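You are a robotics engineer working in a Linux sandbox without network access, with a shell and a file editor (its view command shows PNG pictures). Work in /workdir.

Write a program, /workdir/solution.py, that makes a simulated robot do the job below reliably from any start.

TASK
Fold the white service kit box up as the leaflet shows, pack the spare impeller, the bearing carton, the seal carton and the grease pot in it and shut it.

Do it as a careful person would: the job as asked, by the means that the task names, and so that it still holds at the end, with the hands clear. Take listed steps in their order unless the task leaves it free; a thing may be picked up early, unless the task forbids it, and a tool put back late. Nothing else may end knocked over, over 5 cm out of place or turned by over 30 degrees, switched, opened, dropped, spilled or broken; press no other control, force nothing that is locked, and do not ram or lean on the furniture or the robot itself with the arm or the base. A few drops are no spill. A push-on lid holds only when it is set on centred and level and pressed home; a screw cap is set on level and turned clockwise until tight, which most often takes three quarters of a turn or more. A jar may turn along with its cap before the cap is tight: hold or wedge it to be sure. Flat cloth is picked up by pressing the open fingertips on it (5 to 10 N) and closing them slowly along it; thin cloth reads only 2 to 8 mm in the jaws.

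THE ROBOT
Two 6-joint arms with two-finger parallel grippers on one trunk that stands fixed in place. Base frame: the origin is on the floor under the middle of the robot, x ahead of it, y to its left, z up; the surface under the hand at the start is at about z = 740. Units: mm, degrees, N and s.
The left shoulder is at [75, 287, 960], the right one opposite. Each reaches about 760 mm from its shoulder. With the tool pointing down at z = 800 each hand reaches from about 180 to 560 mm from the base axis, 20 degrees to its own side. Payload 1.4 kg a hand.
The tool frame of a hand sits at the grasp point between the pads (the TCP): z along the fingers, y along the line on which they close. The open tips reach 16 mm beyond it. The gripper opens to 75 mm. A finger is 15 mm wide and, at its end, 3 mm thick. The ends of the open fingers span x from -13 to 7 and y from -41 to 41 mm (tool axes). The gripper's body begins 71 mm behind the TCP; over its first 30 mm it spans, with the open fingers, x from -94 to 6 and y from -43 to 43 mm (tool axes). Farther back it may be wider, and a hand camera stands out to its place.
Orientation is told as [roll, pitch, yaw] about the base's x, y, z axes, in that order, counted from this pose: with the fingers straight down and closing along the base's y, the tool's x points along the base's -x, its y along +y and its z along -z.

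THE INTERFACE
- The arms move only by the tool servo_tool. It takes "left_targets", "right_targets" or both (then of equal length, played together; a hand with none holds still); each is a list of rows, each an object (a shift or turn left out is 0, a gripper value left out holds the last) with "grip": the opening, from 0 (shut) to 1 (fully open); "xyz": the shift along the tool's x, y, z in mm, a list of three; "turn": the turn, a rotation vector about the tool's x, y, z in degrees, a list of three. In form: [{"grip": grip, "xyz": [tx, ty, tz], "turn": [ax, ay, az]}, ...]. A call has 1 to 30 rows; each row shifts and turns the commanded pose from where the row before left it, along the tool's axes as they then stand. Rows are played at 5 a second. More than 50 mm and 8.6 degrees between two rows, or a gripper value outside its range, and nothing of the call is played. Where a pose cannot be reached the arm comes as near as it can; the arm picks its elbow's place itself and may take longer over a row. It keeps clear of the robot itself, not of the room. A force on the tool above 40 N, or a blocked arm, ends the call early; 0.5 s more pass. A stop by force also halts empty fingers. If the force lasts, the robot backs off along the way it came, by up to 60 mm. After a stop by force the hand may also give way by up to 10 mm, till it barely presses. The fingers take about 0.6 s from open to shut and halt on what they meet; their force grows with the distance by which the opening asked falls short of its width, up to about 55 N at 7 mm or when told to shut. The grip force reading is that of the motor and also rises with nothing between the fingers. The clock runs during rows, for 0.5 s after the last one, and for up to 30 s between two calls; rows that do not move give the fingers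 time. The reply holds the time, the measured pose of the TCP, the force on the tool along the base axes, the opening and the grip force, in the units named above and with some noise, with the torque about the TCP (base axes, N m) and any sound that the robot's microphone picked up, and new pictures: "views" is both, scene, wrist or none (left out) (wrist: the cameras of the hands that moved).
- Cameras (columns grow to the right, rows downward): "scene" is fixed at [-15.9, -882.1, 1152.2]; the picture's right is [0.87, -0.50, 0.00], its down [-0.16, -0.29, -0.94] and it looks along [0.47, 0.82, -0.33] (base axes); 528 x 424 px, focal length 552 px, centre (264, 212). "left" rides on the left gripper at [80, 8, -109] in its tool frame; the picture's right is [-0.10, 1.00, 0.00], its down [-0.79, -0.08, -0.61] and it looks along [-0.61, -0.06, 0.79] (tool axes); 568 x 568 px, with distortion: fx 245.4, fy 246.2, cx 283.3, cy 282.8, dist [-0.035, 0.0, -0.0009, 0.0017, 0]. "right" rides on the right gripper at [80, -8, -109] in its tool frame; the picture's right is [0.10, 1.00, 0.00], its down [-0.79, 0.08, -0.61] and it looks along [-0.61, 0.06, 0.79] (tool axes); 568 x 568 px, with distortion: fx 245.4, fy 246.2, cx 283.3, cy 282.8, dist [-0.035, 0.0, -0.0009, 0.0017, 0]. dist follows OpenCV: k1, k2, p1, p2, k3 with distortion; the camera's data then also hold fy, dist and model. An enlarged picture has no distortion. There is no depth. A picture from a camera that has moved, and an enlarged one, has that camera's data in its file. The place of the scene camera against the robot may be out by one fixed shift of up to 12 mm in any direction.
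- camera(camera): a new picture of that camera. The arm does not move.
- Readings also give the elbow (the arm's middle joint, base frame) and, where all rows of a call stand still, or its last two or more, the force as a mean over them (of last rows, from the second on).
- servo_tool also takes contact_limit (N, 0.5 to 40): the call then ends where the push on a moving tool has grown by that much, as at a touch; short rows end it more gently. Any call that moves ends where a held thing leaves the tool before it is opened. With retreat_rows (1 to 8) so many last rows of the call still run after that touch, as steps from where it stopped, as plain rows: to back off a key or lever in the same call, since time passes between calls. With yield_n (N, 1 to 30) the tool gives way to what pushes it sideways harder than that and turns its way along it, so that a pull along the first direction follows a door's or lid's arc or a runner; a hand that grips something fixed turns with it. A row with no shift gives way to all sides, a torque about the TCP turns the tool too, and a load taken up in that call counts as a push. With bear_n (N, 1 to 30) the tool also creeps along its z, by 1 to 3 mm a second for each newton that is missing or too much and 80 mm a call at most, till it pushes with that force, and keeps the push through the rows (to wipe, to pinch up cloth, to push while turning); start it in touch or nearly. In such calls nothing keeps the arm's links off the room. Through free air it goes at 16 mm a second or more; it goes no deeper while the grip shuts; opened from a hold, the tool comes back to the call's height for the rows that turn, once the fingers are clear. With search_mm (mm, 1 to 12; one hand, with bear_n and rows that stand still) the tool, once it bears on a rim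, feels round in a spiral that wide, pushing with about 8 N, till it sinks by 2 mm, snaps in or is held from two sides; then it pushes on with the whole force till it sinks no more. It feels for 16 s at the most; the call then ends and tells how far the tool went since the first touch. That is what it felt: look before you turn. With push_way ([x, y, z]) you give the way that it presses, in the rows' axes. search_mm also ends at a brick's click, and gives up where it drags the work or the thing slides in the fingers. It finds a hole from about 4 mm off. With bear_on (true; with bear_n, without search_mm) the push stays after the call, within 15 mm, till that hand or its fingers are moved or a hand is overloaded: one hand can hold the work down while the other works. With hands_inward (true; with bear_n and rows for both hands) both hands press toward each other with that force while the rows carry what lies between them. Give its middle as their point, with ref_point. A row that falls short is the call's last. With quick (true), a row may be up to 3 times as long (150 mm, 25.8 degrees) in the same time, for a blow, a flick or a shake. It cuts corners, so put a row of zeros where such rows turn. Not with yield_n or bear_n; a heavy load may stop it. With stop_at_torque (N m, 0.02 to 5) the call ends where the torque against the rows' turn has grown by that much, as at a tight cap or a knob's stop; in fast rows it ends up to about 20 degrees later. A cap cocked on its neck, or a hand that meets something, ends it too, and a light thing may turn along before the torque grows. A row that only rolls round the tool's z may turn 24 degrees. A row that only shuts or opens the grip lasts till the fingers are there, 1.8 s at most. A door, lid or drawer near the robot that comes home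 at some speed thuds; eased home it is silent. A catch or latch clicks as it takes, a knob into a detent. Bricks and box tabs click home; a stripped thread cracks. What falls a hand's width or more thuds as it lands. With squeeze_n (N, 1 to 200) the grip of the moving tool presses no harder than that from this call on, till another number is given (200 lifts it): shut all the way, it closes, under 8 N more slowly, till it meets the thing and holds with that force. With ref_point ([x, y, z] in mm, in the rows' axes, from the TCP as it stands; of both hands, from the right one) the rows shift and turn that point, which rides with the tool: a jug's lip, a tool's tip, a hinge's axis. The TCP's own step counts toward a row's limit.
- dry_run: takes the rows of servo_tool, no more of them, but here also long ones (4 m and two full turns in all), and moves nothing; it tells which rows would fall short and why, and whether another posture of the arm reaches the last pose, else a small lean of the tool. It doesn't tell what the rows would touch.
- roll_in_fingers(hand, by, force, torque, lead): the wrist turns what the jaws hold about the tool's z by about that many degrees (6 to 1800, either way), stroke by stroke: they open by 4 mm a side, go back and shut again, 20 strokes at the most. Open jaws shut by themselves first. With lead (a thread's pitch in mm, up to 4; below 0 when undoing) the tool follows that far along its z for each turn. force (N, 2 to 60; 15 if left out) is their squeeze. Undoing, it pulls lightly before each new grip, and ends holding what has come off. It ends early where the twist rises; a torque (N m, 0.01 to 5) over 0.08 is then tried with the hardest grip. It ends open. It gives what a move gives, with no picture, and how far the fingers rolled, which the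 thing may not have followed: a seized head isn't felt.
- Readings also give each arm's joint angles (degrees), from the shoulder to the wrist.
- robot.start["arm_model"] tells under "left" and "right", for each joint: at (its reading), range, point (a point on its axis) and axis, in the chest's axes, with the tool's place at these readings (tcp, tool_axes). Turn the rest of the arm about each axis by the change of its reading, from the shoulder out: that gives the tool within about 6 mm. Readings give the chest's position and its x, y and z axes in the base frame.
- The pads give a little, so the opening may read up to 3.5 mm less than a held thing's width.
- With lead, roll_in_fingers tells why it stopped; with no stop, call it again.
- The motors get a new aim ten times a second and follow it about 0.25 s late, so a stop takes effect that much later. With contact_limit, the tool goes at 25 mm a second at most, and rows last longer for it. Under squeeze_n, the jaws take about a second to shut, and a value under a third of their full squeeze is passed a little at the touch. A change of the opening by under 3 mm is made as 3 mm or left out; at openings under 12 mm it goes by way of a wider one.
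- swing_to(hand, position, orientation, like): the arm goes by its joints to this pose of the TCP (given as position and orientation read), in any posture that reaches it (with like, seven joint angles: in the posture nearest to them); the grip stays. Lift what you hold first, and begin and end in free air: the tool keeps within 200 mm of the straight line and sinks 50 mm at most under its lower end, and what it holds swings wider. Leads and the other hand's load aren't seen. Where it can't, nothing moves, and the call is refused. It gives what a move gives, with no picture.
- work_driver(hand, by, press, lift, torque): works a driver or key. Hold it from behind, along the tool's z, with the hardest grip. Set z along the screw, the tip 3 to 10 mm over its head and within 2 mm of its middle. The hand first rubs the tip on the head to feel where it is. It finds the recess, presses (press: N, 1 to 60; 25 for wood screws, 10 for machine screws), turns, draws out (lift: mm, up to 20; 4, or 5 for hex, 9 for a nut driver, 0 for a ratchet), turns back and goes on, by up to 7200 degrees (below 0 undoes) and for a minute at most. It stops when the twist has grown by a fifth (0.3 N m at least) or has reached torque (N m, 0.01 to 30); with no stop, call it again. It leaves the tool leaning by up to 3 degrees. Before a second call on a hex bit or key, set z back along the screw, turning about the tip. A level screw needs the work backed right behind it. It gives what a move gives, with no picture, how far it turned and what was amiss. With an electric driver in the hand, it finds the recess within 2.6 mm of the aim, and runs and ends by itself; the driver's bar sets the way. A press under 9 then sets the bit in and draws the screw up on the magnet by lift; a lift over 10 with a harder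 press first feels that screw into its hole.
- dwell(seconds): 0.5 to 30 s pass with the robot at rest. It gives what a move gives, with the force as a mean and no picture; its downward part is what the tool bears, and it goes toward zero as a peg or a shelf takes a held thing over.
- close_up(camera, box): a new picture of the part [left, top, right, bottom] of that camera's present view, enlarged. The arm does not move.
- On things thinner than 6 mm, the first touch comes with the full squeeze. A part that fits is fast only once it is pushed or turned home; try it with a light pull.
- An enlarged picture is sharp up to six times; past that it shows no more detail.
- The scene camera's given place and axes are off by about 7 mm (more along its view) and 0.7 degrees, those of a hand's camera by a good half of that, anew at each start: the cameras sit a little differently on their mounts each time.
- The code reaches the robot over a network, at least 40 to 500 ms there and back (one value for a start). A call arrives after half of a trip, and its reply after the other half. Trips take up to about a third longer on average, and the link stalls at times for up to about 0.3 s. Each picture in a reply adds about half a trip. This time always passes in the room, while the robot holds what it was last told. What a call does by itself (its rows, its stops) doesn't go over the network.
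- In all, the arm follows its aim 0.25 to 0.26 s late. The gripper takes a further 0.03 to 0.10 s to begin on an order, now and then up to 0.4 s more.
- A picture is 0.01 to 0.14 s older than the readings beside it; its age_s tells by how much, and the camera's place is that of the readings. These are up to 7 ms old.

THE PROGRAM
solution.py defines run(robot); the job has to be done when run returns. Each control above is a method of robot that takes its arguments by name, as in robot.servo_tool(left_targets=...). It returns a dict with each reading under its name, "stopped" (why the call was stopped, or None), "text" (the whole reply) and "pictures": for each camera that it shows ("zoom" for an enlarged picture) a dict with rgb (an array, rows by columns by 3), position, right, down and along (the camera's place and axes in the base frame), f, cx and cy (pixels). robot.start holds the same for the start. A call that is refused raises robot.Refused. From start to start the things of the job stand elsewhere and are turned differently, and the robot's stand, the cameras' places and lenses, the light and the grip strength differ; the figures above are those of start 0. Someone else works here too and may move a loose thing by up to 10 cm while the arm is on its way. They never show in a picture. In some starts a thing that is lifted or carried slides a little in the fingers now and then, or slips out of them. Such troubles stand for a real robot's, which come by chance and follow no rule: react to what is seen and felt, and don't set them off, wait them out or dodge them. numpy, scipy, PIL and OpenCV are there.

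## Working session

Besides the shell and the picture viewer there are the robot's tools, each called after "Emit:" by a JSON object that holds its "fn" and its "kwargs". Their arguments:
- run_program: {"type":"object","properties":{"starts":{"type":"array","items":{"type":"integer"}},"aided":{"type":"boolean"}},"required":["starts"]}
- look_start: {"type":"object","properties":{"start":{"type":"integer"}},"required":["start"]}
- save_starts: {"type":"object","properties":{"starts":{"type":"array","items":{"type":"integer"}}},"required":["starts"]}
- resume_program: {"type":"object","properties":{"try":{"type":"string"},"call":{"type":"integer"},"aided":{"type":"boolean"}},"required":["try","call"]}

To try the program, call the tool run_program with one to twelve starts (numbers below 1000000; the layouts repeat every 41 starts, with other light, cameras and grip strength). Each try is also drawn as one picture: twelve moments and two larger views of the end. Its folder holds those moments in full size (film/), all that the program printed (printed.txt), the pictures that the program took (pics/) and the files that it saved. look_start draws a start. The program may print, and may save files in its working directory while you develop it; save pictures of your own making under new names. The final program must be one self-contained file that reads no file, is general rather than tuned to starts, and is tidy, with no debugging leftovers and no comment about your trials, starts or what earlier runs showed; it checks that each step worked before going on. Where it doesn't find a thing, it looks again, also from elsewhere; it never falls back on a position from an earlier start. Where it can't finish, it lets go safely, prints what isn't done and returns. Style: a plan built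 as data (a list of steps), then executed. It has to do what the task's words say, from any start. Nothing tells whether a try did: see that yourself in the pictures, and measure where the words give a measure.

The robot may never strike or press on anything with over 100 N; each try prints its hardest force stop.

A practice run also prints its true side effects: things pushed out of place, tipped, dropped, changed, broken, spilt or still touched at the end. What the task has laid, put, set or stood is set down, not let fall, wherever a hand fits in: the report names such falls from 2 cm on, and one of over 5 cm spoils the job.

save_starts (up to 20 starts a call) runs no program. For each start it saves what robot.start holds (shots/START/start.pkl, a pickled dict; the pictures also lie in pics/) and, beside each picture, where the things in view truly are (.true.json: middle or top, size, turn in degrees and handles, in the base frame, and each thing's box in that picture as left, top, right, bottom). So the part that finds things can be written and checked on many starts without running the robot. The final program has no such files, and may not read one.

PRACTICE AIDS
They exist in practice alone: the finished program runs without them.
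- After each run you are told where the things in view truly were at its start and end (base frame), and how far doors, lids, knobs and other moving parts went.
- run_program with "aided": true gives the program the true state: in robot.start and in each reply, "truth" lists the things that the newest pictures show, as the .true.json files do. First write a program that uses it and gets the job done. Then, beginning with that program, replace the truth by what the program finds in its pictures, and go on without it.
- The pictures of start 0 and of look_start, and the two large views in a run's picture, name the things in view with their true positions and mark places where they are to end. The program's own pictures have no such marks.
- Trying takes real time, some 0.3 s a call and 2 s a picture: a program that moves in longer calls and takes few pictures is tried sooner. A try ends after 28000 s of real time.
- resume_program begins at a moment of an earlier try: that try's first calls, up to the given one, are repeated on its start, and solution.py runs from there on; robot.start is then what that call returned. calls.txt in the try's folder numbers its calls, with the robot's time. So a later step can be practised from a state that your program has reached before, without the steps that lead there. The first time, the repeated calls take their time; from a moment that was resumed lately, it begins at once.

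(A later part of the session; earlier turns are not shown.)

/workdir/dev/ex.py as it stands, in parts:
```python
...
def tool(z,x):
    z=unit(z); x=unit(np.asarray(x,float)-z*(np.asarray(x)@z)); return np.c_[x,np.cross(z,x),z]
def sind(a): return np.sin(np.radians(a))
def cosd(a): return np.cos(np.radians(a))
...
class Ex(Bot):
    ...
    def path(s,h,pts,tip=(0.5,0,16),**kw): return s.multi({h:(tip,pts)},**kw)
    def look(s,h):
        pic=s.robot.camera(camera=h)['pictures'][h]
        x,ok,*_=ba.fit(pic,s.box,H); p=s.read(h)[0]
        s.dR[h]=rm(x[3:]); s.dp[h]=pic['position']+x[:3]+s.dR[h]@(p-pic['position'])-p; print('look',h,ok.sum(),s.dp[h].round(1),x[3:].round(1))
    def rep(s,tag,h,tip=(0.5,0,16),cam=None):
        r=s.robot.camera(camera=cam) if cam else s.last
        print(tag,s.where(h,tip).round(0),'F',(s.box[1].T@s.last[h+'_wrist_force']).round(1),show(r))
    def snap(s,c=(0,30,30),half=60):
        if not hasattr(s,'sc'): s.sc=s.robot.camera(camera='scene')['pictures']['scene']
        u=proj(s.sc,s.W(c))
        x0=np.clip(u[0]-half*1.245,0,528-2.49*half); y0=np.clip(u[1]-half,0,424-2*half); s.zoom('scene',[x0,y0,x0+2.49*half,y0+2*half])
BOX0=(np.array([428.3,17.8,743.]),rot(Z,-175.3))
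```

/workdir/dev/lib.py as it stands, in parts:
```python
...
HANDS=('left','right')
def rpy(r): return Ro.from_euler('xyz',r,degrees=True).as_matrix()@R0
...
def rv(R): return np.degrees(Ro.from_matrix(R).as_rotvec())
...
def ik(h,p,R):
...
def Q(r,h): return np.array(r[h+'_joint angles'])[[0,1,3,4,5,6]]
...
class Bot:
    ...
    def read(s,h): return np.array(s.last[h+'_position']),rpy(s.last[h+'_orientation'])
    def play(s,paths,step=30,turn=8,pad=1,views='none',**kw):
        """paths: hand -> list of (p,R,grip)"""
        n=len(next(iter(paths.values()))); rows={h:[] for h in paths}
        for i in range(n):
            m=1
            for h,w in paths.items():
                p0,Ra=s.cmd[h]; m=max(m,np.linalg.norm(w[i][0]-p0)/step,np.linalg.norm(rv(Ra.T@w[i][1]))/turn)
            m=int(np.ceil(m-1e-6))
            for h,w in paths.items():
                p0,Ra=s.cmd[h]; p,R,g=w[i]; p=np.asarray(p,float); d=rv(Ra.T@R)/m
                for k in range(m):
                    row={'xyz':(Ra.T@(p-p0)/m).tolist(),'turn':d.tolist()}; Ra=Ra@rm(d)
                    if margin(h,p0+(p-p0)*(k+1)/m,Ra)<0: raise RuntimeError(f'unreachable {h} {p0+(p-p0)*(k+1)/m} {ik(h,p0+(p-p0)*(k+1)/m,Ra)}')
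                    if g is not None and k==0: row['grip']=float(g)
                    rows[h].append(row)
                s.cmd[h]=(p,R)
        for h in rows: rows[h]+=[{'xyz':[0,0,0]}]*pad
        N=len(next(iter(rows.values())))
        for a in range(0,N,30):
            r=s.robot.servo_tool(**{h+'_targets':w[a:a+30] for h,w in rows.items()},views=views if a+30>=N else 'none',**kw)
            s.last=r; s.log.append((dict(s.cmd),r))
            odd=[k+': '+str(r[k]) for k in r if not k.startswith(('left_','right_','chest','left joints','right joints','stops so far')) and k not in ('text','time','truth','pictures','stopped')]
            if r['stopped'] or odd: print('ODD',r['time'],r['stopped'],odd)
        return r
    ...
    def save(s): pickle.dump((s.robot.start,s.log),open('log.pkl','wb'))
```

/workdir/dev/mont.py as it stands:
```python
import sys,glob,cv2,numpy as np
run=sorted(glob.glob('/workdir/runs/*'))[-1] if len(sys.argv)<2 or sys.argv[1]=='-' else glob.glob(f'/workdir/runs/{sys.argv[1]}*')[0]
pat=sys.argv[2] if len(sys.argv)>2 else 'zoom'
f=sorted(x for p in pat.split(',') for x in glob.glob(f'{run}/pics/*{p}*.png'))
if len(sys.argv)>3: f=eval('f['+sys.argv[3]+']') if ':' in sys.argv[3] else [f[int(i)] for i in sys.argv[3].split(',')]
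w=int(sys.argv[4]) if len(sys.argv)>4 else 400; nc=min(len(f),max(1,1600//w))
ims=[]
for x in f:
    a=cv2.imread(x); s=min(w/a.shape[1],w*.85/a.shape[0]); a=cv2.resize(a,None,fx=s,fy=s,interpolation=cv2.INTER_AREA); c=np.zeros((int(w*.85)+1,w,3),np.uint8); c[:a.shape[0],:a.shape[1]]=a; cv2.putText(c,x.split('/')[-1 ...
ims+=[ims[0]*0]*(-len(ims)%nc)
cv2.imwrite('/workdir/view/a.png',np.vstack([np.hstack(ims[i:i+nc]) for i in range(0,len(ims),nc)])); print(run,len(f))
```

Emit:
{"fn": "run_program", "kwargs": {"starts": [0], "aided": true}}

```text
start 0: the program ran to its end; ended at 43 s after 25 calls; force stops 0; side effects: sk box is still touched; picture: runs/009_start0/film.png
truly, at the start (base frame, mm): white service kit box middle [428.0, 18.0, 741.0], turned -175.0 degrees; spare impeller middle [639.0, 179.0, 749.0], turned 109.0 degrees; white service kit box inside top [428.0, 16.0, 743.0], turned -175.0 degrees; bearing carton middle [424.0, 270.0, 748.0], turned -92.0 degrees; seal carton middle [508.0, -498.0, 749.0], turned -111.0 degrees; grease pot middle [302.0, -366.0, 749.0], turned -155.0 degrees; white service kit box right lid wing middle [334.0, -213.0, 741.0], turned to 0.0 degrees (shut 90.0, open 0.0); white service kit box lid middle [446.0, -201.0, 741.0], turned to 0.0 degrees (shut 90.0, open 0.0); white service kit box lid flap middle [454.0, -303.0, 741.0], turned to 0.0 degrees (shut 90.0, open 0.0); white service kit box right back ear middle [315.0, -104.0, 741.0], turned to 0.0 degrees (shut 90.0, open 0.0); white service kit box right front ear middle [297.0, 120.0, 741.0], turned to -0.0 degrees (shut 90.0, open 0.0); white service kit box back wall middle [437.0, -94.0, 741.0], turned to -0.0 degrees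 (shut 90.0, open 0.0); white service kit box right side middle [306.0, 8.0, 741.0], turned to 0.0 degrees (shut 90.0, open 0.0); white service kit box left lid wing middle [557.0, -195.0, 741.0], turned to 0.0 degrees (shut 90.0, open 0.0); white service kit box front wall middle [419.0, 130.0, 741.0], turned to -0.0 degrees (shut 90.0, open 0.0); white service kit box wall top middle [416.0, 158.0, 741.0], turned to -0.0 degrees (shut 90.0, open 0.0)
truly, at the end (base frame, mm): white service kit box middle [429.0, 17.0, 741.0], turned -175.0 degrees; spare impeller middle [639.0, 179.0, 749.0], turned 109.0 degrees; white service kit box inside top [429.0, 15.0, 743.0], turned -175.0 degrees; bearing carton middle [424.0, 270.0, 748.0], turned -92.0 degrees; seal carton middle [508.0, -498.0, 749.0], turned -111.0 degrees; grease pot middle [302.0, -366.0, 749.0], turned -155.0 degrees; white service kit box right side middle [307.0, 6.0, 742.0], turned to 1.0 degrees (shut 90.0, open 0.0); white service kit box front wall middle [419.0, 129.0, 741.0], turned to 0.0 degrees (shut 90.0, open 0.0); white service kit box wall top middle [416.0, 158.0, 742.0], turned to -0.0 degrees (shut 90.0, open 0.0); white service kit box left front ear middle [541.0, 140.0, 742.0], turned to 0.0 degrees (shut 90.0, open 0.0); white service kit box left side middle [551.0, 28.0, 741.0], turned to 0.0 degrees (shut 90.0, open 0.0); white service kit box right back ear middle [318.0, -105.0, 742.0], turned to 0.0 degrees (shut 90.0, open 0.0); white service kit box inner wall middle [414.0, 186.0, 742.0], turned to -0.0 degrees (shut 90.0, open 0.0); white service kit box right front ear middle [297.0, 118.0, 742.0], turned to 0.0 degrees (shut 90.0, open 0.0); white service kit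 box back wall middle [439.0, -95.0, 741.0], turned to 0.0 degrees (shut 90.0, open 0.0); white service kit box left back ear middle [561.0, -83.0, 742.0], turned to 0.0 degrees (shut 90.0, open 0.0)
truly, parts that move: white service kit box right lid wing turns from 90 (shut) to 0 (open) degrees: 0 at the start, 0 to 0 on the way, -0 at the end; white service kit box lid turns from 90 (shut) to 0 (open) degrees: 0 at the start, 0 to 0 on the way, 0 at the end; white service kit box lid flap turns from 90 (shut) to 0 (open) degrees: 0 at the start, 0 to 0 on the way, 0 at the end; white service kit box right back ear turns from 90 (shut) to 0 (open) degrees: 0 at the start, 0 to 0 on the way, 0 at the end; white service kit box right front ear turns from 90 (shut) to 0 (open) degrees: -0 at the start, -0 to -0 on the way, 0 at the end; white service kit box back wall turns from 90 (shut) to 0 (open) degrees: -0 at the start, -0 to -0 on the way, 0 at the end; white service kit box right side turns from 90 (shut) to 0 (open) degrees: 0 at the start, 0 to 1 on the way, 1 at the end; white service kit box left lid wing turns from 90 (shut) to 0 (open) degrees: 0 at the start, 0 to 0 on the way, 0 at the end
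look left 155 [ 4.3 -5.9 -3.5] [ 0.  -1.6 -1.8]
hover [-42. -51.  18.] F [ 0.8 -0.5  0. ] box=(428, 18, 741, -175, 0)
hold [-43. -50.  -0.] F [-0.1 -0.6 15.2] box=(428, 18, 741, -175, 0)
look right 141 [ -4.  -16.   -0.9] [ 0.7  1.6 -2.2]
hover [160.  31.  19.] F [-1.5  0.2  1.2] box=(428, 18, 741, -175, 0)
down [160.  30.   6.] F [ 1.2 -0.7  7.2] box=(428, 18, 741, -175, 0)
in [150.  30.   7.] F [7.7 2.7 4.9] box=(428, 18, 741, -175, 0)
arc5 [149.  30.   8.] F [ 4.9  0.3 -1.5] box=(429, 17, 741, -175, 0)
arc10 [149.  31.   8.] F [ 3.7  0.2 -1.3] RS=1 box=(429, 17, 741, -175, 0)
arc20 [132.  25.  23.] F [ 0.4 -0.2 -2.1] RS=1 box=(429, 17, 741, -175, 0)
arc30 [130.  23.  28.] F [ 0.1  0.7 -1. ] RS=1 box=(429, 17, 741, -175, 0)
arc45 [126.  25.  36.] F [ 0.7  0.  -1. ] RS=1 box=(429, 17, 741, -175, 0)
arc60 [122.  29.  43.] F [ 0.3 -0.7 -1.3] RS=1 box=(429, 17, 741, -175, 0)
arc75 [109.  29.  48.] F [1.  2.2 1. ] RS=1 box=(429, 17, 741, -175, 0)
arc90 [98. 29. 50.] F [2.  1.1 0.2] RS=1 box=(429, 17, 741, -175, 0)
back [160.  27.  44.] F [-0.3 -1.9 -0.9] RS=1 box=(429, 17, 741, -175, 0)
later [160.  27.  44.] F [-0.8 -2.2 -0.6] RS=1 box=(429, 17, 741, -175, 0)
```

```bash
cd /workdir/dev; python3 mont.py - zoom 0:3 520
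```

```text
/workdir/runs/009_start0 3
```

View /workdir/view/a.png

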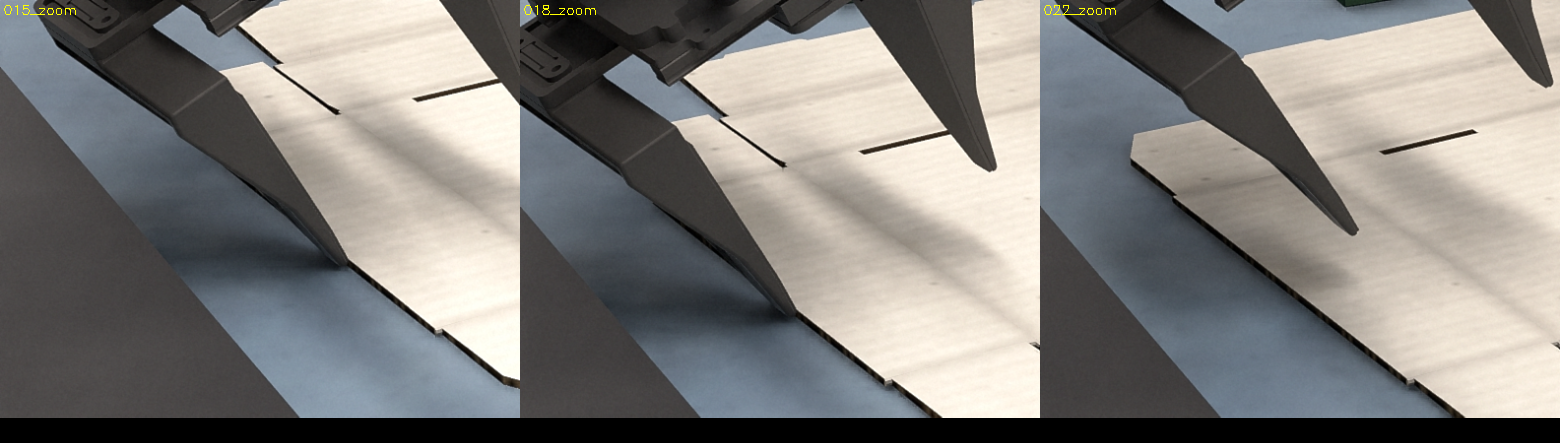

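```bash
cd /workdir/dev; cat > e6.py <<'EOF'
import sys; sys.path.insert(0,'/workdir/dev')
from ex import *
def run(robot):
    b=Ex(robot,BOX0)
    try:
        Rh=tool([.15,.5,-1],[0,-1,0])
        b.path('left',[([-45,-30,90],Rh,0)],step=30,turn=7); b.look('left')
        b.path('left',[([-45,-30,20],Rh,0),([-45,-30,0],Rh,0),([-45,-30,0],Rh,0,[3,0,-24])],step=8); b.rep('hold','left')
        for n,(tilt,N) in enumerate(((12,8),(12,12),(30,12),(45,12))):
            Rl=tool([-sind(tilt),0,-cosd(tilt)],[0,1,0])
            tip=np.array([0.5,37.5*np.sign(Rl[0,1]),16])
            b.path('right',[([160,20,60],Rl,1)],tip,step=30,turn=7)
            if n==0: b.look('right')
            b.path('right',[([160,20,20],Rl,1),([160,20,5],Rl,1),([157,20,5],Rl,1,[0,0,-1]),([150,20,5],Rl,1,[-3,0,-1]),([149,20,5],Rl,1,[-N,0,-1])],tip,step=5); b.rep(f'in {tilt} {N}','right',tip)
            for z in (6,8,11,15):
                b.path('right',[([149,20,z],Rl,1,[-N,0,1])],tip,step=4); b.rep(f' z{z}','right',tip)
                if b.seen['RS']>4: break
            if b.seen['RS']>4: break
        b.snap([130,10,10],36)
        for top in (30,60,90):
            b.path('right',[([96.5+44*cosd(a),20,5+44*sind(a)],Rl,1) for a in range(top-20,top+1,10)],tip,step=6); b.rep(f'arc{top}','right',tip)
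        b.snap([120,10,20],36)
        b.path('right',[([150,20,35],Rl,1)],tip,step=10); b.rep('back','right',tip)
        b.last=robot.dwell(seconds=10); b.rep('later','right',tip)
    finally: b.save()
EOF
cp e6.py ../solution.py
```

```text
(no output)
```

Emit:
{"fn": "run_program", "kwargs": {"starts": [0], "aided": true}}

```text
start 0: the program ran to its end; ended at 61 s after 36 calls; force stops 1, the hardest at 41 N; side effects: sk box is still touched; picture: runs/010_start0/film.png
truly, at the start (base frame, mm): white service kit box middle [428.0, 18.0, 741.0], turned -175.0 degrees; spare impeller middle [639.0, 179.0, 749.0], turned 109.0 degrees; white service kit box inside top [428.0, 16.0, 743.0], turned -175.0 degrees; bearing carton middle [424.0, 270.0, 748.0], turned -92.0 degrees; seal carton middle [508.0, -498.0, 749.0], turned -111.0 degrees; grease pot middle [302.0, -366.0, 749.0], turned -155.0 degrees; white service kit box right lid wing middle [334.0, -213.0, 741.0], turned to 0.0 degrees (shut 90.0, open 0.0); white service kit box lid middle [446.0, -201.0, 741.0], turned to 0.0 degrees (shut 90.0, open 0.0); white service kit box lid flap middle [454.0, -303.0, 741.0], turned to 0.0 degrees (shut 90.0, open 0.0); white service kit box right back ear middle [315.0, -104.0, 741.0], turned to 0.0 degrees (shut 90.0, open 0.0); white service kit box right front ear middle [297.0, 120.0, 741.0], turned to -0.0 degrees (shut 90.0, open 0.0); white service kit box back wall middle [437.0, -94.0, 741.0], turned to -0.0 degrees (shut 90.0, open 0.0); white service kit box right side middle [306.0, 8.0, 741.0], turned to 0.0 degrees (shut 90.0, open 0.0); white service kit box left lid wing middle [557.0, -195.0, 741.0],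 turned to 0.0 degrees (shut 90.0, open 0.0); white service kit box front wall middle [419.0, 130.0, 741.0], turned to -0.0 degrees (shut 90.0, open 0.0); white service kit box wall top middle [416.0, 158.0, 741.0], turned to -0.0 degrees (shut 90.0, open 0.0)
truly, at the end (base frame, mm): white service kit box middle [428.0, 18.0, 741.0], turned -175.0 degrees; spare impeller middle [639.0, 179.0, 749.0], turned 109.0 degrees; white service kit box inside top [428.0, 16.0, 743.0], turned -175.0 degrees; bearing carton middle [424.0, 270.0, 748.0], turned -92.0 degrees; seal carton middle [508.0, -498.0, 749.0], turned -111.0 degrees; grease pot middle [302.0, -366.0, 749.0], turned -155.0 degrees; white service kit box front wall middle [419.0, 130.0, 742.0], turned to 0.0 degrees (shut 90.0, open 0.0); white service kit box left side middle [550.0, 28.0, 742.0], turned to 0.0 degrees (shut 90.0, open 0.0); white service kit box left front ear middle [540.0, 140.0, 742.0], turned to 0.0 degrees (shut 90.0, open 0.0); white service kit box wall top middle [416.0, 158.0, 742.0], turned to -0.0 degrees (shut 90.0, open 0.0); white service kit box right side middle [306.0, 8.0, 741.0], turned to 0.0 degrees (shut 90.0, open 0.0); white service kit box right back ear middle [315.0, -104.0, 742.0], turned to 1.2 degrees (shut 90.0, open 0.0); white service kit box inner wall middle [414.0, 187.0, 742.0], turned to -0.0 degrees (shut 90.0, open 0.0); white service kit box back wall middle [437.0, -94.0, 742.0], turned to 0.0 degrees (shut 90.0, open 0.0); white service kit box left back ear middle [558.0, -84.0, 742.0], turned to 0.1 degrees (shut 90.0, open 0.0); white service kit box right front ear middle [297.0, 120.0, 742.0], turned to 0.8 degrees (shut 90.0, open 0.0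)
truly, parts that move: white service kit box right lid wing turns from 90 (shut) to 0 (open) degrees: 0 at the start, 0 to 0 on the way, -0 at the end; white service kit box lid turns from 90 (shut) to 0 (open) degrees: 0 at the start, 0 to 0 on the way, 0 at the end; white service kit box lid flap turns from 90 (shut) to 0 (open) degrees: 0 at the start, 0 to 0 on the way, 0 at the end; white service kit box right back ear turns from 90 (shut) to 0 (open) degrees: 0 at the start, 0 to 1.2 on the way, 1.2 at the end; white service kit box right front ear turns from 90 (shut) to 0 (open) degrees: -0 at the start, -0 to 0.8 on the way, 0.8 at the end; white service kit box back wall turns from 90 (shut) to 0 (open) degrees: -0 at the start, -0 to 0.1 on the way, 0 at the end; white service kit box right side turns from 90 (shut) to 0 (open) degrees: 0 at the start, -0.1 to 0.1 on the way, 0 at the end; white service kit box left lid wing turns from 90 (shut) to 0 (open) degrees: 0 at the start, 0 to 0 on the way, 0 at the end
5, 0)
 z11 [86. 34. 10.] F [ 6.4 -0.5  9.3] box=(428, 18, 741, -175, 0)
ODD 27.8 None ['right hand out of reach, approached as far as the arm can: row 1 (row 1: the arm would meet the other arm; short by 4.0 mm and 0.0 degrees)']
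 z15 [86. 34. 10.] F [ 5.5 -0.9  8.6] box=(428, 18, 741, -175, 0)
ODD 33.2 stopped in row 17 (right hand): the force on the tool passed its limit at 41 N (the readings are from after the stop); the commanded pose is now the measured one ['stopped in row 17 (right hand): the force on the tool passed its limit at 41 N (the readings are from after the stop); the commanded pose is now the measured one']
in 30 12 [150.  37.  11.] F [ 2.1 -0.9  8.2] RBE=1 RFE=1 box=(428, 18, 741, -175, 0)
 z6 [150.  38.  13.] F [ 0.7  0.7 -0.7] RBE=1 RFE=1 box=(428, 18, 741, -175, 0)
 z8 [147.  39.  17.] F [ 0.1 -1.2 -2.1] RBE=1 RFE=1 box=(428, 18, 741, -175, 0)
 z11 [147.  38.  19.] F [ 0.   0.2 -1.6] RBE=1 RFE=1 box=(428, 18, 741, -175, 0)
 z15 [147.  39.  23.] F [ 0.4  1.  -1.3] RBE=1 RFE=1 box=(428, 18, 741, -175, 0)
ODD 38.4 None ["right hand out of reach, approached as far as the arm can: row 4 (row 4: the arm would meet the robot's body; short by 11.0 mm and 1.0 degrees)"]
ODD 39.4 None ["right hand out of reach, approached as far as the arm can: row 1 (row 1: the arm would meet the robot's body; short by 20.0 mm and 3.0 degrees)"]
in 45 12 [199.  44.  51.] F [-1.1 -2.2 -0.4] RBE=1 RFE=1 box=(428, 18, 741, -175, 0)
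 z6 [195.  47.  59.] F [-0.1 -0.3 -0.6] RBE=1 RFE=1 box=(428, 18, 741, -175, 0)
 z8 [193.  45.  66.] F [-0.4 -0.5 -2.3] RBE=1 RFE=1 box=(428, 18, 741, -175, 0)
 z11 [193.  46.  67.] F [-0.5 -0.9 -1. ] RBE=1 RFE=1 box=(428, 18, 741, -175, 0)
 z15 [191.  44.  72.] F [ 0.2  0.2 -1. ] RBE=1 RFE=1 box=(428, 18, 741, -175, 0)
ODD 44.7 None ["right hand out of reach, approached as far as the arm can: row 2 (row 2: the arm would meet the robot's body; short by 15.0 mm and 3.0 degrees)"]
arc30 [195.  45.  69.] F [-0.2 -1.2  0.1] RBE=1 RFE=1 box=(428, 18, 741, -175, 0)
arc60 [182.  48.  73.] F [-0.2  0.4 -0.4] RBE=1 RFE=1 box=(428, 18, 741, -175, 0)
arc90 [165.  53.  69.] F [2.1 0.9 0.4] RBE=1 RFE=1 box=(428, 18, 741, -175, 0)
ODD 50.5 None ["right hand out of reach, approached as far as the arm can: row 5 (row 5: the arm would meet the robot's body; short by 5.0 mm and 0.0 degrees)"]
back [205.  50.  72.] F [-0.8 -2.4  0.5] RBE=1 RFE=1 box=(428, 18, 741, -175, 0)
later [206.  51.  72.] F [-0.7 -1.9 -1. ] RBE=1 RFE=1 box=(428, 18, 741, -175, 0)
```

```bash
cd /workdir; head -12 runs/010_start0/printed.txt | cut -c1-200
```

```text
look left 154 [ 3.5 -5.2 -4.5] [ 0.1 -1.5 -2.1]
hold [-37. -32.  -8.] F [-0.6 -1.3 26.3] box=(428, 18, 741, -175, 0)
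ODD 11.8 None ['right hand out of reach, approached as far as the arm can: row 14 (row 14: the arm would meet the other arm; short by 3.0 mm and 1.0 degrees)']
look right 106 [ -5.1 -15.6   1.2] [ 0.5  1.5 -2.7]
in 12 8 [102.  37.  22.] F [ 1.5  1.  -0.5] box=(428, 18, 741, -175, 0)
 z6 [94. 33. 27.] F [ 1.  -0.4  0.3] box=(428, 18, 741, -175, 0)
 z8 [91. 31. 33.] F [ 0.4 -0.3 -1.1] box=(428, 18, 741, -175, 0)
 z11 [90. 30. 35.] F [ 0.7 -0.4 -0.2] box=(428, 18, 741, -175, 0)
ODD 19.9 None ['right hand out of reach, approached as far as the arm can: row 1 (row 1: the arm would meet the other arm; short by 4.0 mm and 0.0 degrees)']
 z15 [90. 30. 35.] F [ 1.4 -0.2 -1.4] box=(428, 18, 741, -175, 0)
ODD 20.8 None ['right hand out of reach, approached as far as the arm can: row 1 (row 1: the arm would meet the other arm; short by 24.0 mm and 4.0 degrees)']
ODD 24.1 None ['right hand out of reach, approached as far as the arm can: row 13 (row 13: the arm would meet the other arm; short by 10.0 mm and 1.0 degrees)']
```

```bash
cd /workdir/dev; python3 - <<'EOF'
s=open('lib.py').read()
s=s.replace("""            r=s.robot.servo_tool(""","""            d=s.robot.dry_run(**{h+'_targets':w[a:a+30] for h,w in rows.items()})['text']
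            if 'short' in d: raise RuntimeError(d)
            r=s.robot.servo_tool(""")
s=s.replace("""            if r['stopped'] or odd: print('ODD',r['time'],r['stopped'],odd)""","""            if r['stopped'] or odd: print('ODD',r['time'],odd)
            if r['stopped']: raise RuntimeError('stopped')""")
open('lib.py','w').write(s)
s=open('e6.py').read()
s=s.replace("tool([.15,.5,-1],[0,-1,0])","tool([-.1,.8,-1],[0,-1,0])").replace("[-45,-30,","[-45,-60,").replace("[3,0,-24]","[3,0,-22]").replace("(45,12)","(30,16)").replace(",20,",",45,").replace("[160,45,20]","[160,45,20]")
s=s.replace("[-45,-60,20]","[-45,-60,20]").replace("[-45,-60,45]","[-45,-60,20]")
open('../solution.py','w').write(s); print(s)
EOF
```

```text
import sys; sys.path.insert(0,'/workdir/dev')
from ex import *
def run(robot):
    b=Ex(robot,BOX0)
    try:
        Rh=tool([-.1,.8,-1],[0,-1,0])
        b.path('left',[([-45,-60,90],Rh,0)],step=30,turn=7); b.look('left')
        b.path('left',[([-45,-60,20],Rh,0),([-45,-60,0],Rh,0),([-45,-60,0],Rh,0,[3,0,-22])],step=8); b.rep('hold','left')
        for n,(tilt,N) in enumerate(((12,8),(12,12),(30,12),(30,16))):
            Rl=tool([-sind(tilt),0,-cosd(tilt)],[0,1,0])
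            tip=np.array([0.5,37.5*np.sign(Rl[0,1]),16])
            b.path('right',[([160,45,60],Rl,1)],tip,step=30,turn=7)
            if n==0: b.look('right')
            b.path('right',[([160,45,20],Rl,1),([160,45,5],Rl,1),([157,45,5],Rl,1,[0,0,-1]),([150,45,5],Rl,1,[-3,0,-1]),([149,45,5],Rl,1,[-N,0,-1])],tip,step=5); b.rep(f'in {tilt} {N}','right',tip)
            for z in (6,8,11,15):
                b.path('right',[([149,45,z],Rl,1,[-N,0,1])],tip,step=4); b.rep(f' z{z}','right',tip)
                if b.seen['RS']>4: break
            if b.seen['RS']>4: break
        b.snap([130,10,10],36)
        for top in (30,60,90):
            b.path('right',[([96.5+44*cosd(a),45,5+44*sind(a)],Rl,1) for a in range(top-20,top+1,10)],tip,step=6); b.rep(f'arc{top}','right',tip)
        b.snap([120,10,20],36)
        b.path('right',[([150,45,35],Rl,1)],tip,step=10); b.rep('back','right',tip)
        b.last=robot.dwell(seconds=10); b.rep('later','right',tip)
    finally: b.save()
```

Emit:
{"fn": "run_program", "kwargs": {"starts": [0], "aided": true}}

```text
start 0: the program ran to its end; ended at 42 s after 30 calls; force stops 0; side effects: sk box is still touched; picture: runs/011_start0/film.png
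truly, at the start (base frame, mm): white service kit box middle [428.0, 18.0, 741.0], turned -175.0 degrees; spare impeller middle [639.0, 179.0, 749.0], turned 109.0 degrees; white service kit box inside top [428.0, 16.0, 743.0], turned -175.0 degrees; bearing carton middle [424.0, 270.0, 748.0], turned -92.0 degrees; seal carton middle [508.0, -498.0, 749.0], turned -111.0 degrees; grease pot middle [302.0, -366.0, 749.0], turned -155.0 degrees; white service kit box right lid wing middle [334.0, -213.0, 741.0], turned to 0.0 degrees (shut 90.0, open 0.0); white service kit box lid middle [446.0, -201.0, 741.0], turned to 0.0 degrees (shut 90.0, open 0.0); white service kit box lid flap middle [454.0, -303.0, 741.0], turned to 0.0 degrees (shut 90.0, open 0.0); white service kit box right back ear middle [315.0, -104.0, 741.0], turned to 0.0 degrees (shut 90.0, open 0.0); white service kit box right front ear middle [297.0, 120.0, 741.0], turned to -0.0 degrees (shut 90.0, open 0.0); white service kit box back wall middle [437.0, -94.0, 741.0], turned to -0.0 degrees (shut 90.0, open 0.0); white service kit box right side middle [306.0, 8.0, 741.0], turned to 0.0 degrees (shut 90.0, open 0.0); white service kit box left lid wing middle [557.0, -195.0, 741.0], turned to 0.0 degrees (shut 90.0, open 0.0); white service kit box front wall middle [419.0, 130.0, 741.0], turned to -0.0 degrees (shut 90.0, open 0.0); white service kit box wall top middle [416.0, 158.0, 741.0], turned to -0.0 degrees (shut 90.0, open 0.0)
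truly, at the end (base frame, mm): white service kit box middle [429.0, 17.0, 741.0], turned -175.0 degrees; spare impeller middle [639.0, 179.0, 749.0], turned 109.0 degrees; white service kit box inside top [429.0, 16.0, 743.0], turned -175.0 degrees; bearing carton middle [424.0, 270.0, 748.0], turned -92.0 degrees; seal carton middle [508.0, -498.0, 749.0], turned -111.0 degrees; grease pot middle [302.0, -366.0, 749.0], turned -155.0 degrees; white service kit box front wall middle [419.0, 129.0, 741.0], turned to 0.0 degrees (shut 90.0, open 0.0); white service kit box right side middle [307.0, 6.0, 742.0], turned to 0.7 degrees (shut 90.0, open 0.0); white service kit box wall top middle [416.0, 158.0, 742.0], turned to -0.0 degrees (shut 90.0, open 0.0); white service kit box left front ear middle [540.0, 140.0, 742.0], turned to 0.0 degrees (shut 90.0, open 0.0); white service kit box right back ear middle [317.0, -105.0, 742.0], turned to -0.0 degrees (shut 90.0, open 0.0); white service kit box inner wall middle [414.0, 186.0, 742.0], turned to -0.0 degrees (shut 90.0, open 0.0); white service kit box left side middle [550.0, 28.0, 741.0], turned to 0.0 degrees (shut 90.0, open 0.0); white service kit box back wall middle [438.0, -95.0, 742.0], turned to 0.0 degrees (shut 90.0, open 0.0); white service kit box right front ear middle [297.0, 119.0, 742.0], turned to 0.0 degrees (shut 90.0, open 0.0); white service kit box right lid wing middle [337.0, -214.0, 742.0], turned to -0.0 degrees (shut 90.0, open 0.0)
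truly, parts that move: white service kit box right lid wing turns from 90 (shut) to 0 (open) degrees: 0 at the start, 0 to 0 on the way, -0 at the end; white service kit box lid turns from 90 (shut) to 0 (open) degrees: 0 at the start, 0 to 0 on the way, 0 at the end; white service kit box lid flap turns from 90 (shut) to 0 (open) degrees: 0 at the start, 0 to 0 on the way, 0 at the end; white service kit box right back ear turns from 90 (shut) to 0 (open) degrees: 0 at the start, 0 to 0 on the way, -0 at the end; white service kit box right front ear turns from 90 (shut) to 0 (open) degrees: -0 at the start, -0 to -0 on the way, 0 at the end; white service kit box back wall turns from 90 (shut) to 0 (open) degrees: -0 at the start, -0 to -0 on the way, 0 at the end; white service kit box right side turns from 90 (shut) to 0 (open) degrees: 0 at the start, 0 to 5.2 on the way, 0.7 at the end; white service kit box left lid wing turns from 90 (shut) to 0 (open) degrees: 0 at the start, 0 to 0 on the way, 0 at the end
look left 164 [ 2.2 -4.7 -2. ] [ 0.7 -1.7 -1.6]
hold [-34. -61.  -8.] F [-1.1 -1.7 25.3] box=(428, 18, 741, -175, 0)
look right 99 [ -2.8 -15.3   1.5] [ 0.7  1.4 -2.5]
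in 12 8 [147.  46.   7.] F [9.9 2.2 1.4] box=(428, 18, 741, -175, 0)
 z6 [146.  46.   7.] F [7.6 1.2 0.5] box=(428, 18, 741, -175, 0)
 z8 [146.  46.   8.] F [ 6.9  0.9 -1.8] box=(428, 18, 741, -175, 0)
 z11 [146.  46.  10.] F [ 7.4  1.2 -1.9] RS=2 box=(428, 17, 741, -175, 0)
 z15 [145.  47.  12.] F [ 6.8  1.8 -3.6] RS=5 box=(428, 17, 741, -175, 0)
arc30 [135.  44.  26.] F [-0.  -0.4 -0.9] RS=1 box=(429, 17, 741, -175, 0)
arc60 [119.  42.  45.] F [2.5 1.5 0.2] RS=1 box=(429, 17, 741, -175, 0)
arc90 [98. 44. 49.] F [3.4 2.2 0.1] RS=1 box=(429, 17, 741, -175, 0)
back [150.  45.  33.] F [-1.9 -2.  -0.8] RS=1 box=(429, 17, 741, -175, 0)
later [149.  44.  33.] F [-1.2 -1.8 -1.8] RS=1 box=(429, 17, 741, -175, 0)
```

```bash
cd /workdir/dev; cat > e7.py <<'EOF'
import sys; sys.path.insert(0,'/workdir/dev')
from ex import *
def run(robot):
    b=Ex(robot,BOX0)
    try:
        Rh=tool([-.1,.8,-1],[0,-1,0])
        b.path('left',[([-45,-70,90],Rh,0)],step=30,turn=7); b.look('left')
        b.path('left',[([-45,-70,20],Rh,0),([-45,-70,0],Rh,0),([-45,-70,0],Rh,0,[3,0,-22])],step=8); b.rep('hold','left')
        N=9; V=55
        Rl=tool([-sind(12),-.3,-cosd(12)],[0,1,0])
        tip=np.array([0.5,37.5*np.sign(Rl[0,1]),16])
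        b.path('right',[([160,V,60],Rl,1)],tip,step=30,turn=7); b.look('right')
        b.path('right',[([160,V,20],Rl,1),([160,V,5],Rl,1),([157,V,5],Rl,1,[0,0,-1]),([150,V,5],Rl,1,[-3,0,-1]),([149,V,5],Rl,1,[-N,0,-1])],tip,step=5); b.rep('in','right',tip)
        for a in (5,10,15,20,25,30,35):
            b.path('right',[([98+51*cosd(a),V,6+51*sind(a)],Rl,1,N*np.array([-cosd(a),0,-sind(a)])+2.5*np.array([-sind(a),0,cosd(a)]))],tip,step=3); b.rep(f' a{a}','right',tip)
        b.snap([130,30,10],36)
        b.path('right',[([98+51*cosd(a),V,6+51*sind(a)],Rl,1),([165,V,30],Rl,1)],tip,step=6); b.rep('off','right',tip)
        Rl=tool([-sind(25),-.3,-cosd(25)],[0,1,0])
        b.path('right',[([165,V,8],Rl,1),([142,V,8],Rl,1)],tip,step=6); b.rep('under','right',tip)
        for top in (60,90,110,130):
            b.path('right',[([96.5+40*cosd(a)+3*sind(a),V,8+40*sind(a)-3*cosd(a)],Rl,1) for a in range(top-20,top+1,10)],tip,step=6); b.rep(f'arc{top}','right',tip)
            b.path('right',[([96.5+40*cosd(a)+3*sind(a),V,8+40*sind(a)-3*cosd(a)],Rl,1) for a in range(top,top-61,-20)],tip,step=8); b.rep(f'  back','right',tip)
        b.snap([120,10,20],36)
        b.last=robot.dwell(seconds=15); b.rep('later','right',tip)
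    finally: b.save()
EOF
cp e7.py ../solution.py
```

```text
(no output)
```

Emit:
{"fn": "run_program", "kwargs": {"starts": [0], "aided": true}}

```text
start 0: the program crashed; ended at 19 s after 12 calls; force stops 0; side effects: sk box is still touched; sk box right side is still touched; picture: runs/012_start0/film.png
truly, at the start (base frame, mm): white service kit box middle [428.0, 18.0, 741.0], turned -175.0 degrees; spare impeller middle [639.0, 179.0, 749.0], turned 109.0 degrees; white service kit box inside top [428.0, 16.0, 743.0], turned -175.0 degrees; bearing carton middle [424.0, 270.0, 748.0], turned -92.0 degrees; seal carton middle [508.0, -498.0, 749.0], turned -111.0 degrees; grease pot middle [302.0, -366.0, 749.0], turned -155.0 degrees; white service kit box right lid wing middle [334.0, -213.0, 741.0], turned to 0.0 degrees (shut 90.0, open 0.0); white service kit box lid middle [446.0, -201.0, 741.0], turned to 0.0 degrees (shut 90.0, open 0.0); white service kit box lid flap middle [454.0, -303.0, 741.0], turned to 0.0 degrees (shut 90.0, open 0.0); white service kit box right back ear middle [315.0, -104.0, 741.0], turned to 0.0 degrees (shut 90.0, open 0.0); white service kit box right front ear middle [297.0, 120.0, 741.0], turned to -0.0 degrees (shut 90.0, open 0.0); white service kit box back wall middle [437.0, -94.0, 741.0], turned to -0.0 degrees (shut 90.0, open 0.0); white service kit box right side middle [306.0, 8.0, 741.0], turned to 0.0 degrees (shut 90.0, open 0.0); white service kit box left lid wing middle [557.0, -195.0, 741.0], turned to 0.0 degrees (shut 90.0, open 0.0); white service kit box front wall middle [419.0, 130.0, 741.0], turned to -0.0 degrees (shut 90.0, open 0.0); white service kit box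 wall top middle [416.0, 158.0, 741.0], turned to -0.0 degrees (shut 90.0, open 0.0)
truly, at the end (base frame, mm): white service kit box middle [429.0, 17.0, 741.0], turned -175.0 degrees; spare impeller middle [639.0, 179.0, 749.0], turned 109.0 degrees; white service kit box inside top [429.0, 15.0, 743.0], turned -175.0 degrees; seal carton middle [508.0, -498.0, 749.0], turned -111.0 degrees; grease pot middle [302.0, -366.0, 749.0], turned -155.0 degrees; white service kit box front wall middle [419.0, 129.0, 742.0], turned to 0.0 degrees (shut 90.0, open 0.0); white service kit box right side middle [308.0, 5.0, 742.0], turned to 1.3 degrees (shut 90.0, open 0.0); white service kit box right back ear middle [318.0, -106.0, 742.0], turned to -0.0 degrees (shut 90.0, open 0.0); white service kit box wall top middle [416.0, 157.0, 742.0], turned to -0.0 degrees (shut 90.0, open 0.0); white service kit box left front ear middle [540.0, 140.0, 742.0], turned to 0.0 degrees (shut 90.0, open 0.0); white service kit box inner wall middle [413.0, 186.0, 742.0], turned to -0.0 degrees (shut 90.0, open 0.0); white service kit box left side middle [551.0, 28.0, 742.0], turned to 0.0 degrees (shut 90.0, open 0.0); white service kit box back wall middle [440.0, -95.0, 742.0], turned to -0.0 degrees (shut 90.0, open 0.0); white service kit box right front ear middle [297.0, 117.0, 742.0], turned to 0.0 degrees (shut 90.0, open 0.0); white service kit box right lid wing middle [339.0, -215.0, 742.0], turned to -0.0 degrees (shut 90.0, open 0.0); white service kit box lid middle [450.0, -201.0, 742.0], turned to 0.0 degrees (shut 90.0, open 0.0)
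truly, parts that move: white service kit box right lid wing turns from 90 (shut) to 0 (open) degrees: 0 at the start, 0 to 0 on the way, -0 at the end; white service kit box lid turns from 90 (shut) to 0 (open) degrees: 0 at the start, 0 to 0 on the way, 0 at the end; white service kit box lid flap turns from 90 (shut) to 0 (open) degrees: 0 at the start, 0 to 0 on the way, 0 at the end; white service kit box right back ear turns from 90 (shut) to 0 (open) degrees: 0 at the start, 0 to 0 on the way, -0 at the end; white service kit box right front ear turns from 90 (shut) to 0 (open) degrees: -0 at the start, -0 to -0 on the way, 0 at the end; white service kit box back wall turns from 90 (shut) to 0 (open) degrees: -0 at the start, -0 to -0 on the way, -0 at the end; white service kit box right side turns from 90 (shut) to 0 (open) degrees: 0 at the start, 0 to 2.4 on the way, 1.3 at the end; white service kit box left lid wing turns from 90 (shut) to 0 (open) degrees: 0 at the start, 0 to 0 on the way, 0 at the end
look left 166 [ 2.1 -5.3 -1.8] [ 0.5 -1.8 -1.9]
hold [-33. -71.  -8.] F [-0.7 -2.2 25.2] box=(428, 18, 741, -175, 0)
look right 122 [ -2.7 -17.4  -0.2] [ 0.2  2.  -2.4]
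in [145.  56.   7.] F [9.3 1.8 1.5] box=(428, 17, 741, -175, 0)
ODD 19.2 ['stopped in row 2 (right hand): the arm was blocked (hand on something outside); the commanded pose is now the measured one']
Traceback (most recent call last):
  File "solution.py", line 15, in run
    b.path('right',[([98+51*cosd(a),V,6+51*sind(a)],Rl,1,N*np.array([-cosd(a),0,-sind(a)])+2.5*np.array([-sind(a),0,cosd(a)]))],tip,step=3); b.rep(f' a{a}','right',tip)
    ~~~~~~^^^^^^^^^^^^^^^^^^^^^^^^^^^^^^^^^^^^^^^^^^^^^^^^^^^^^^^^^^^^^^^^^^^^^^^^^^^^^^^^^^^^^^^^^^^^^^^^^^^^^^^^^^^^^^^^^^^^^^^^^^^^^^^^^
  File "/workdir/dev/ex.py", line 49, in path
    def path(s,h,pts,tip=(0.5,0,16),**kw): return s.multi({h:(tip,pts)},**kw)
                                                  ~~~~~~~^^^^^^^^^^^^^^^^^^^^
  File "/workdir/dev/ex.py", line 48, in multi
    kw.setdefault('pad',0); r=s.play(out,step=49,turn=8.5,**kw); s.seen.update(angles(r)); return r
                              ~~~~~~^^^^^^^^^^^^^^^^^^^^^^^^^^^
  File "/workdir/dev/lib.py", line 74, in play
    if r['stopped']: raise RuntimeError('stopped')
                     ^^^^^^^^^^^^^^^^^^^^^^^^^^^^^
RuntimeError: stopped
```

```bash
cd /workdir/dev; python3 -c "
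from ex import *
for run in ('009','011','012'):
  st,log=pickle.load(open(f'../runs/{run}_start0/log.pkl','rb'))
  for c,r in log:
    if 'zoom' in r: continue
    o=[]
    for h in HANDS:
        e=np.array(r[h+'_position'])-c[h][0]; a=np.linalg.norm(rv(rpy(r[h+'_orientation'])@c[h][1].T))
        if np.linalg.norm(e)>22: o.append(f'{h} {np.linalg.norm(e):.0f}mm {a:.1f}deg {(Q(r,h)-ik(h,*c[h])).round(1)} F{np.linalg.norm(r[h+\"_wrist_force\"]):.0f}')
    if len(o)>1 or (o and len(log)<8): print(run,r['time'],o)
print(log[-1][1]['text'][:1500])
"
```

```text
009 16.9 ['left 60mm 7.5deg [ 0.1 -5.4 -2.3  0.9 -3.   0. ] F17', 'right 30mm 6.0deg [ 1.4 -1.6  1.6  5.6 -3.   1.7] F10']
009 18.9 ['left 60mm 7.5deg [ 0.1 -5.4 -2.3  0.8 -3.   0.1] F17', 'right 39mm 6.5deg [ 1.3  1.6  1.9  3.  -2.5  1.9] F5']
009 20.1 ['left 60mm 7.5deg [ 0.1 -5.4 -2.3  0.8 -3.   0.1] F17', 'right 40mm 6.1deg [ 1.3  2.1  1.9  2.2 -2.2  1.9] F4']
011 17.4 ['left 140mm 25.8deg [ -0.3  -7.9  -5.  -11.3  -6.3  -1.6] F25', 'right 49mm 9.7deg [ 1.6 -0.9  2.4  7.  -5.4  2.5] F10']
011 18.5 ['left 140mm 25.8deg [ -0.3  -7.9  -5.  -11.3  -6.3  -1.6] F26', 'right 59mm 11.4deg [ 1.6  1.   2.6  6.5 -5.7  2.5] F8']
011 19.6 ['left 140mm 25.8deg [ -0.3  -7.9  -5.  -11.3  -6.3  -1.6] F26', 'right 68mm 12.7deg [ 1.5  2.8  2.7  6.3 -5.7  2.5] F7']
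011 20.7 ['left 140mm 25.8deg [ -0.3  -7.9  -5.  -11.3  -6.3  -1.6] F25', 'right 69mm 12.7deg [ 1.5  2.9  2.7  6.  -5.7  2.4] F8']
011 21.8 ['left 140mm 25.8deg [ -0.3  -7.9  -5.  -11.4  -6.3  -1.6] F26', 'right 69mm 12.7deg [ 1.4  3.2  2.7  5.8 -5.7  2.4] F8']
012 8.7 ['left 137mm 25.3deg [ -0.2  -7.8  -4.9 -10.9  -6.4  -1.7] F25']
012 12.7 ['left 137mm 25.3deg [ -0.2  -7.8  -4.9 -10.9  -6.5  -1.7] F26']
012 17.4 ['left 137mm 25.3deg [ -0.3  -7.8  -4.9 -11.   -6.6  -1.6] F25', 'right 64mm 12.4deg [ 1.8 -0.6  2.8  8.8 -4.9  3. ] F10']
012 19.2 ['left 150mm 27.5deg [ -0.4  -8.7  -5.3 -11.8  -7.3  -1.5] F7', 'right 93mm 17.0deg [ 1.8  3.   3.5  9.2 -5.4  3.1] F1']
time: 19.2
left_position: [460.2, 102.4, 756.4]
left_orientation: [3.3, -40.5, -85.5]
left_wrist_force: [-0.6, 1.5, 6.7]
left_ft_torque: [0.02, 0.0, 0.03]
left_gripper_width: 0.0
left_finger_force: 43.1
left_joint angles: [17.9, 42.0, 0.0, 106.1, 10.3, 54.7, -59.4]
left_elbow: [247.2, 240.0, 1156.1]
right_position: [322.1, -34.0, 772.9]
right_orientation: [-14.6, -15.3, 101.5]
right_wrist_force: [-1.0, 0.5, 0.1]
right_ft_torque: [0.02, 0.0, 0.0]
right_gripper_width: 75.1
right_finger_force: 0.0
right_joint angles: [49.3, 27.5, 0.0, 123.5, 8.1, 87.3, -49.7]
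right_elbow: [153.0, -192.0, 1194.0]
right joints allow a turn about the tool's z of: [180.0, -60.0]
chest position: [-0.2, -0.0, 960.1]
chest axes: [[1.0, 0.0, 0.0002], [0.0, 1.0, 0.0], [-0.0002, 0.0, 1.0]]
stops so far: 1
stopped in row 2 (right hand): the arm was blocked (hand on something outside); the commanded pose is now the measured one
```

```bash
cd /workdir
cd dev; python3 - <<'EOF'
s=open('lib.py').read()
s=s.replace("for a in range(0,N,30):","C=kw.pop('chunk',30)\n        for a in range(0,N,C):").replace("w[a:a+30]","w[a:a+C]").replace("a+30>=N","a+C>=N")
s=s.replace("            d=s.robot.dry_run(","            d='' if C<30 else s.robot.dry_run(")
open('lib.py','w').write(s)
s=open('e7.py').read()
s=s.replace("N=9","N=7.5").replace("cosd(a)]))],tip,step=3)","cosd(a)]))],tip,step=5,chunk=1)").replace("Rl,1),([165,V,30],Rl,1)],tip,step=6)","Rl,1),([165,V,30],Rl,1)],tip,step=6,chunk=1)")
open('../solution.py','w').write(s)
EOF
```

```text
(no output)
```

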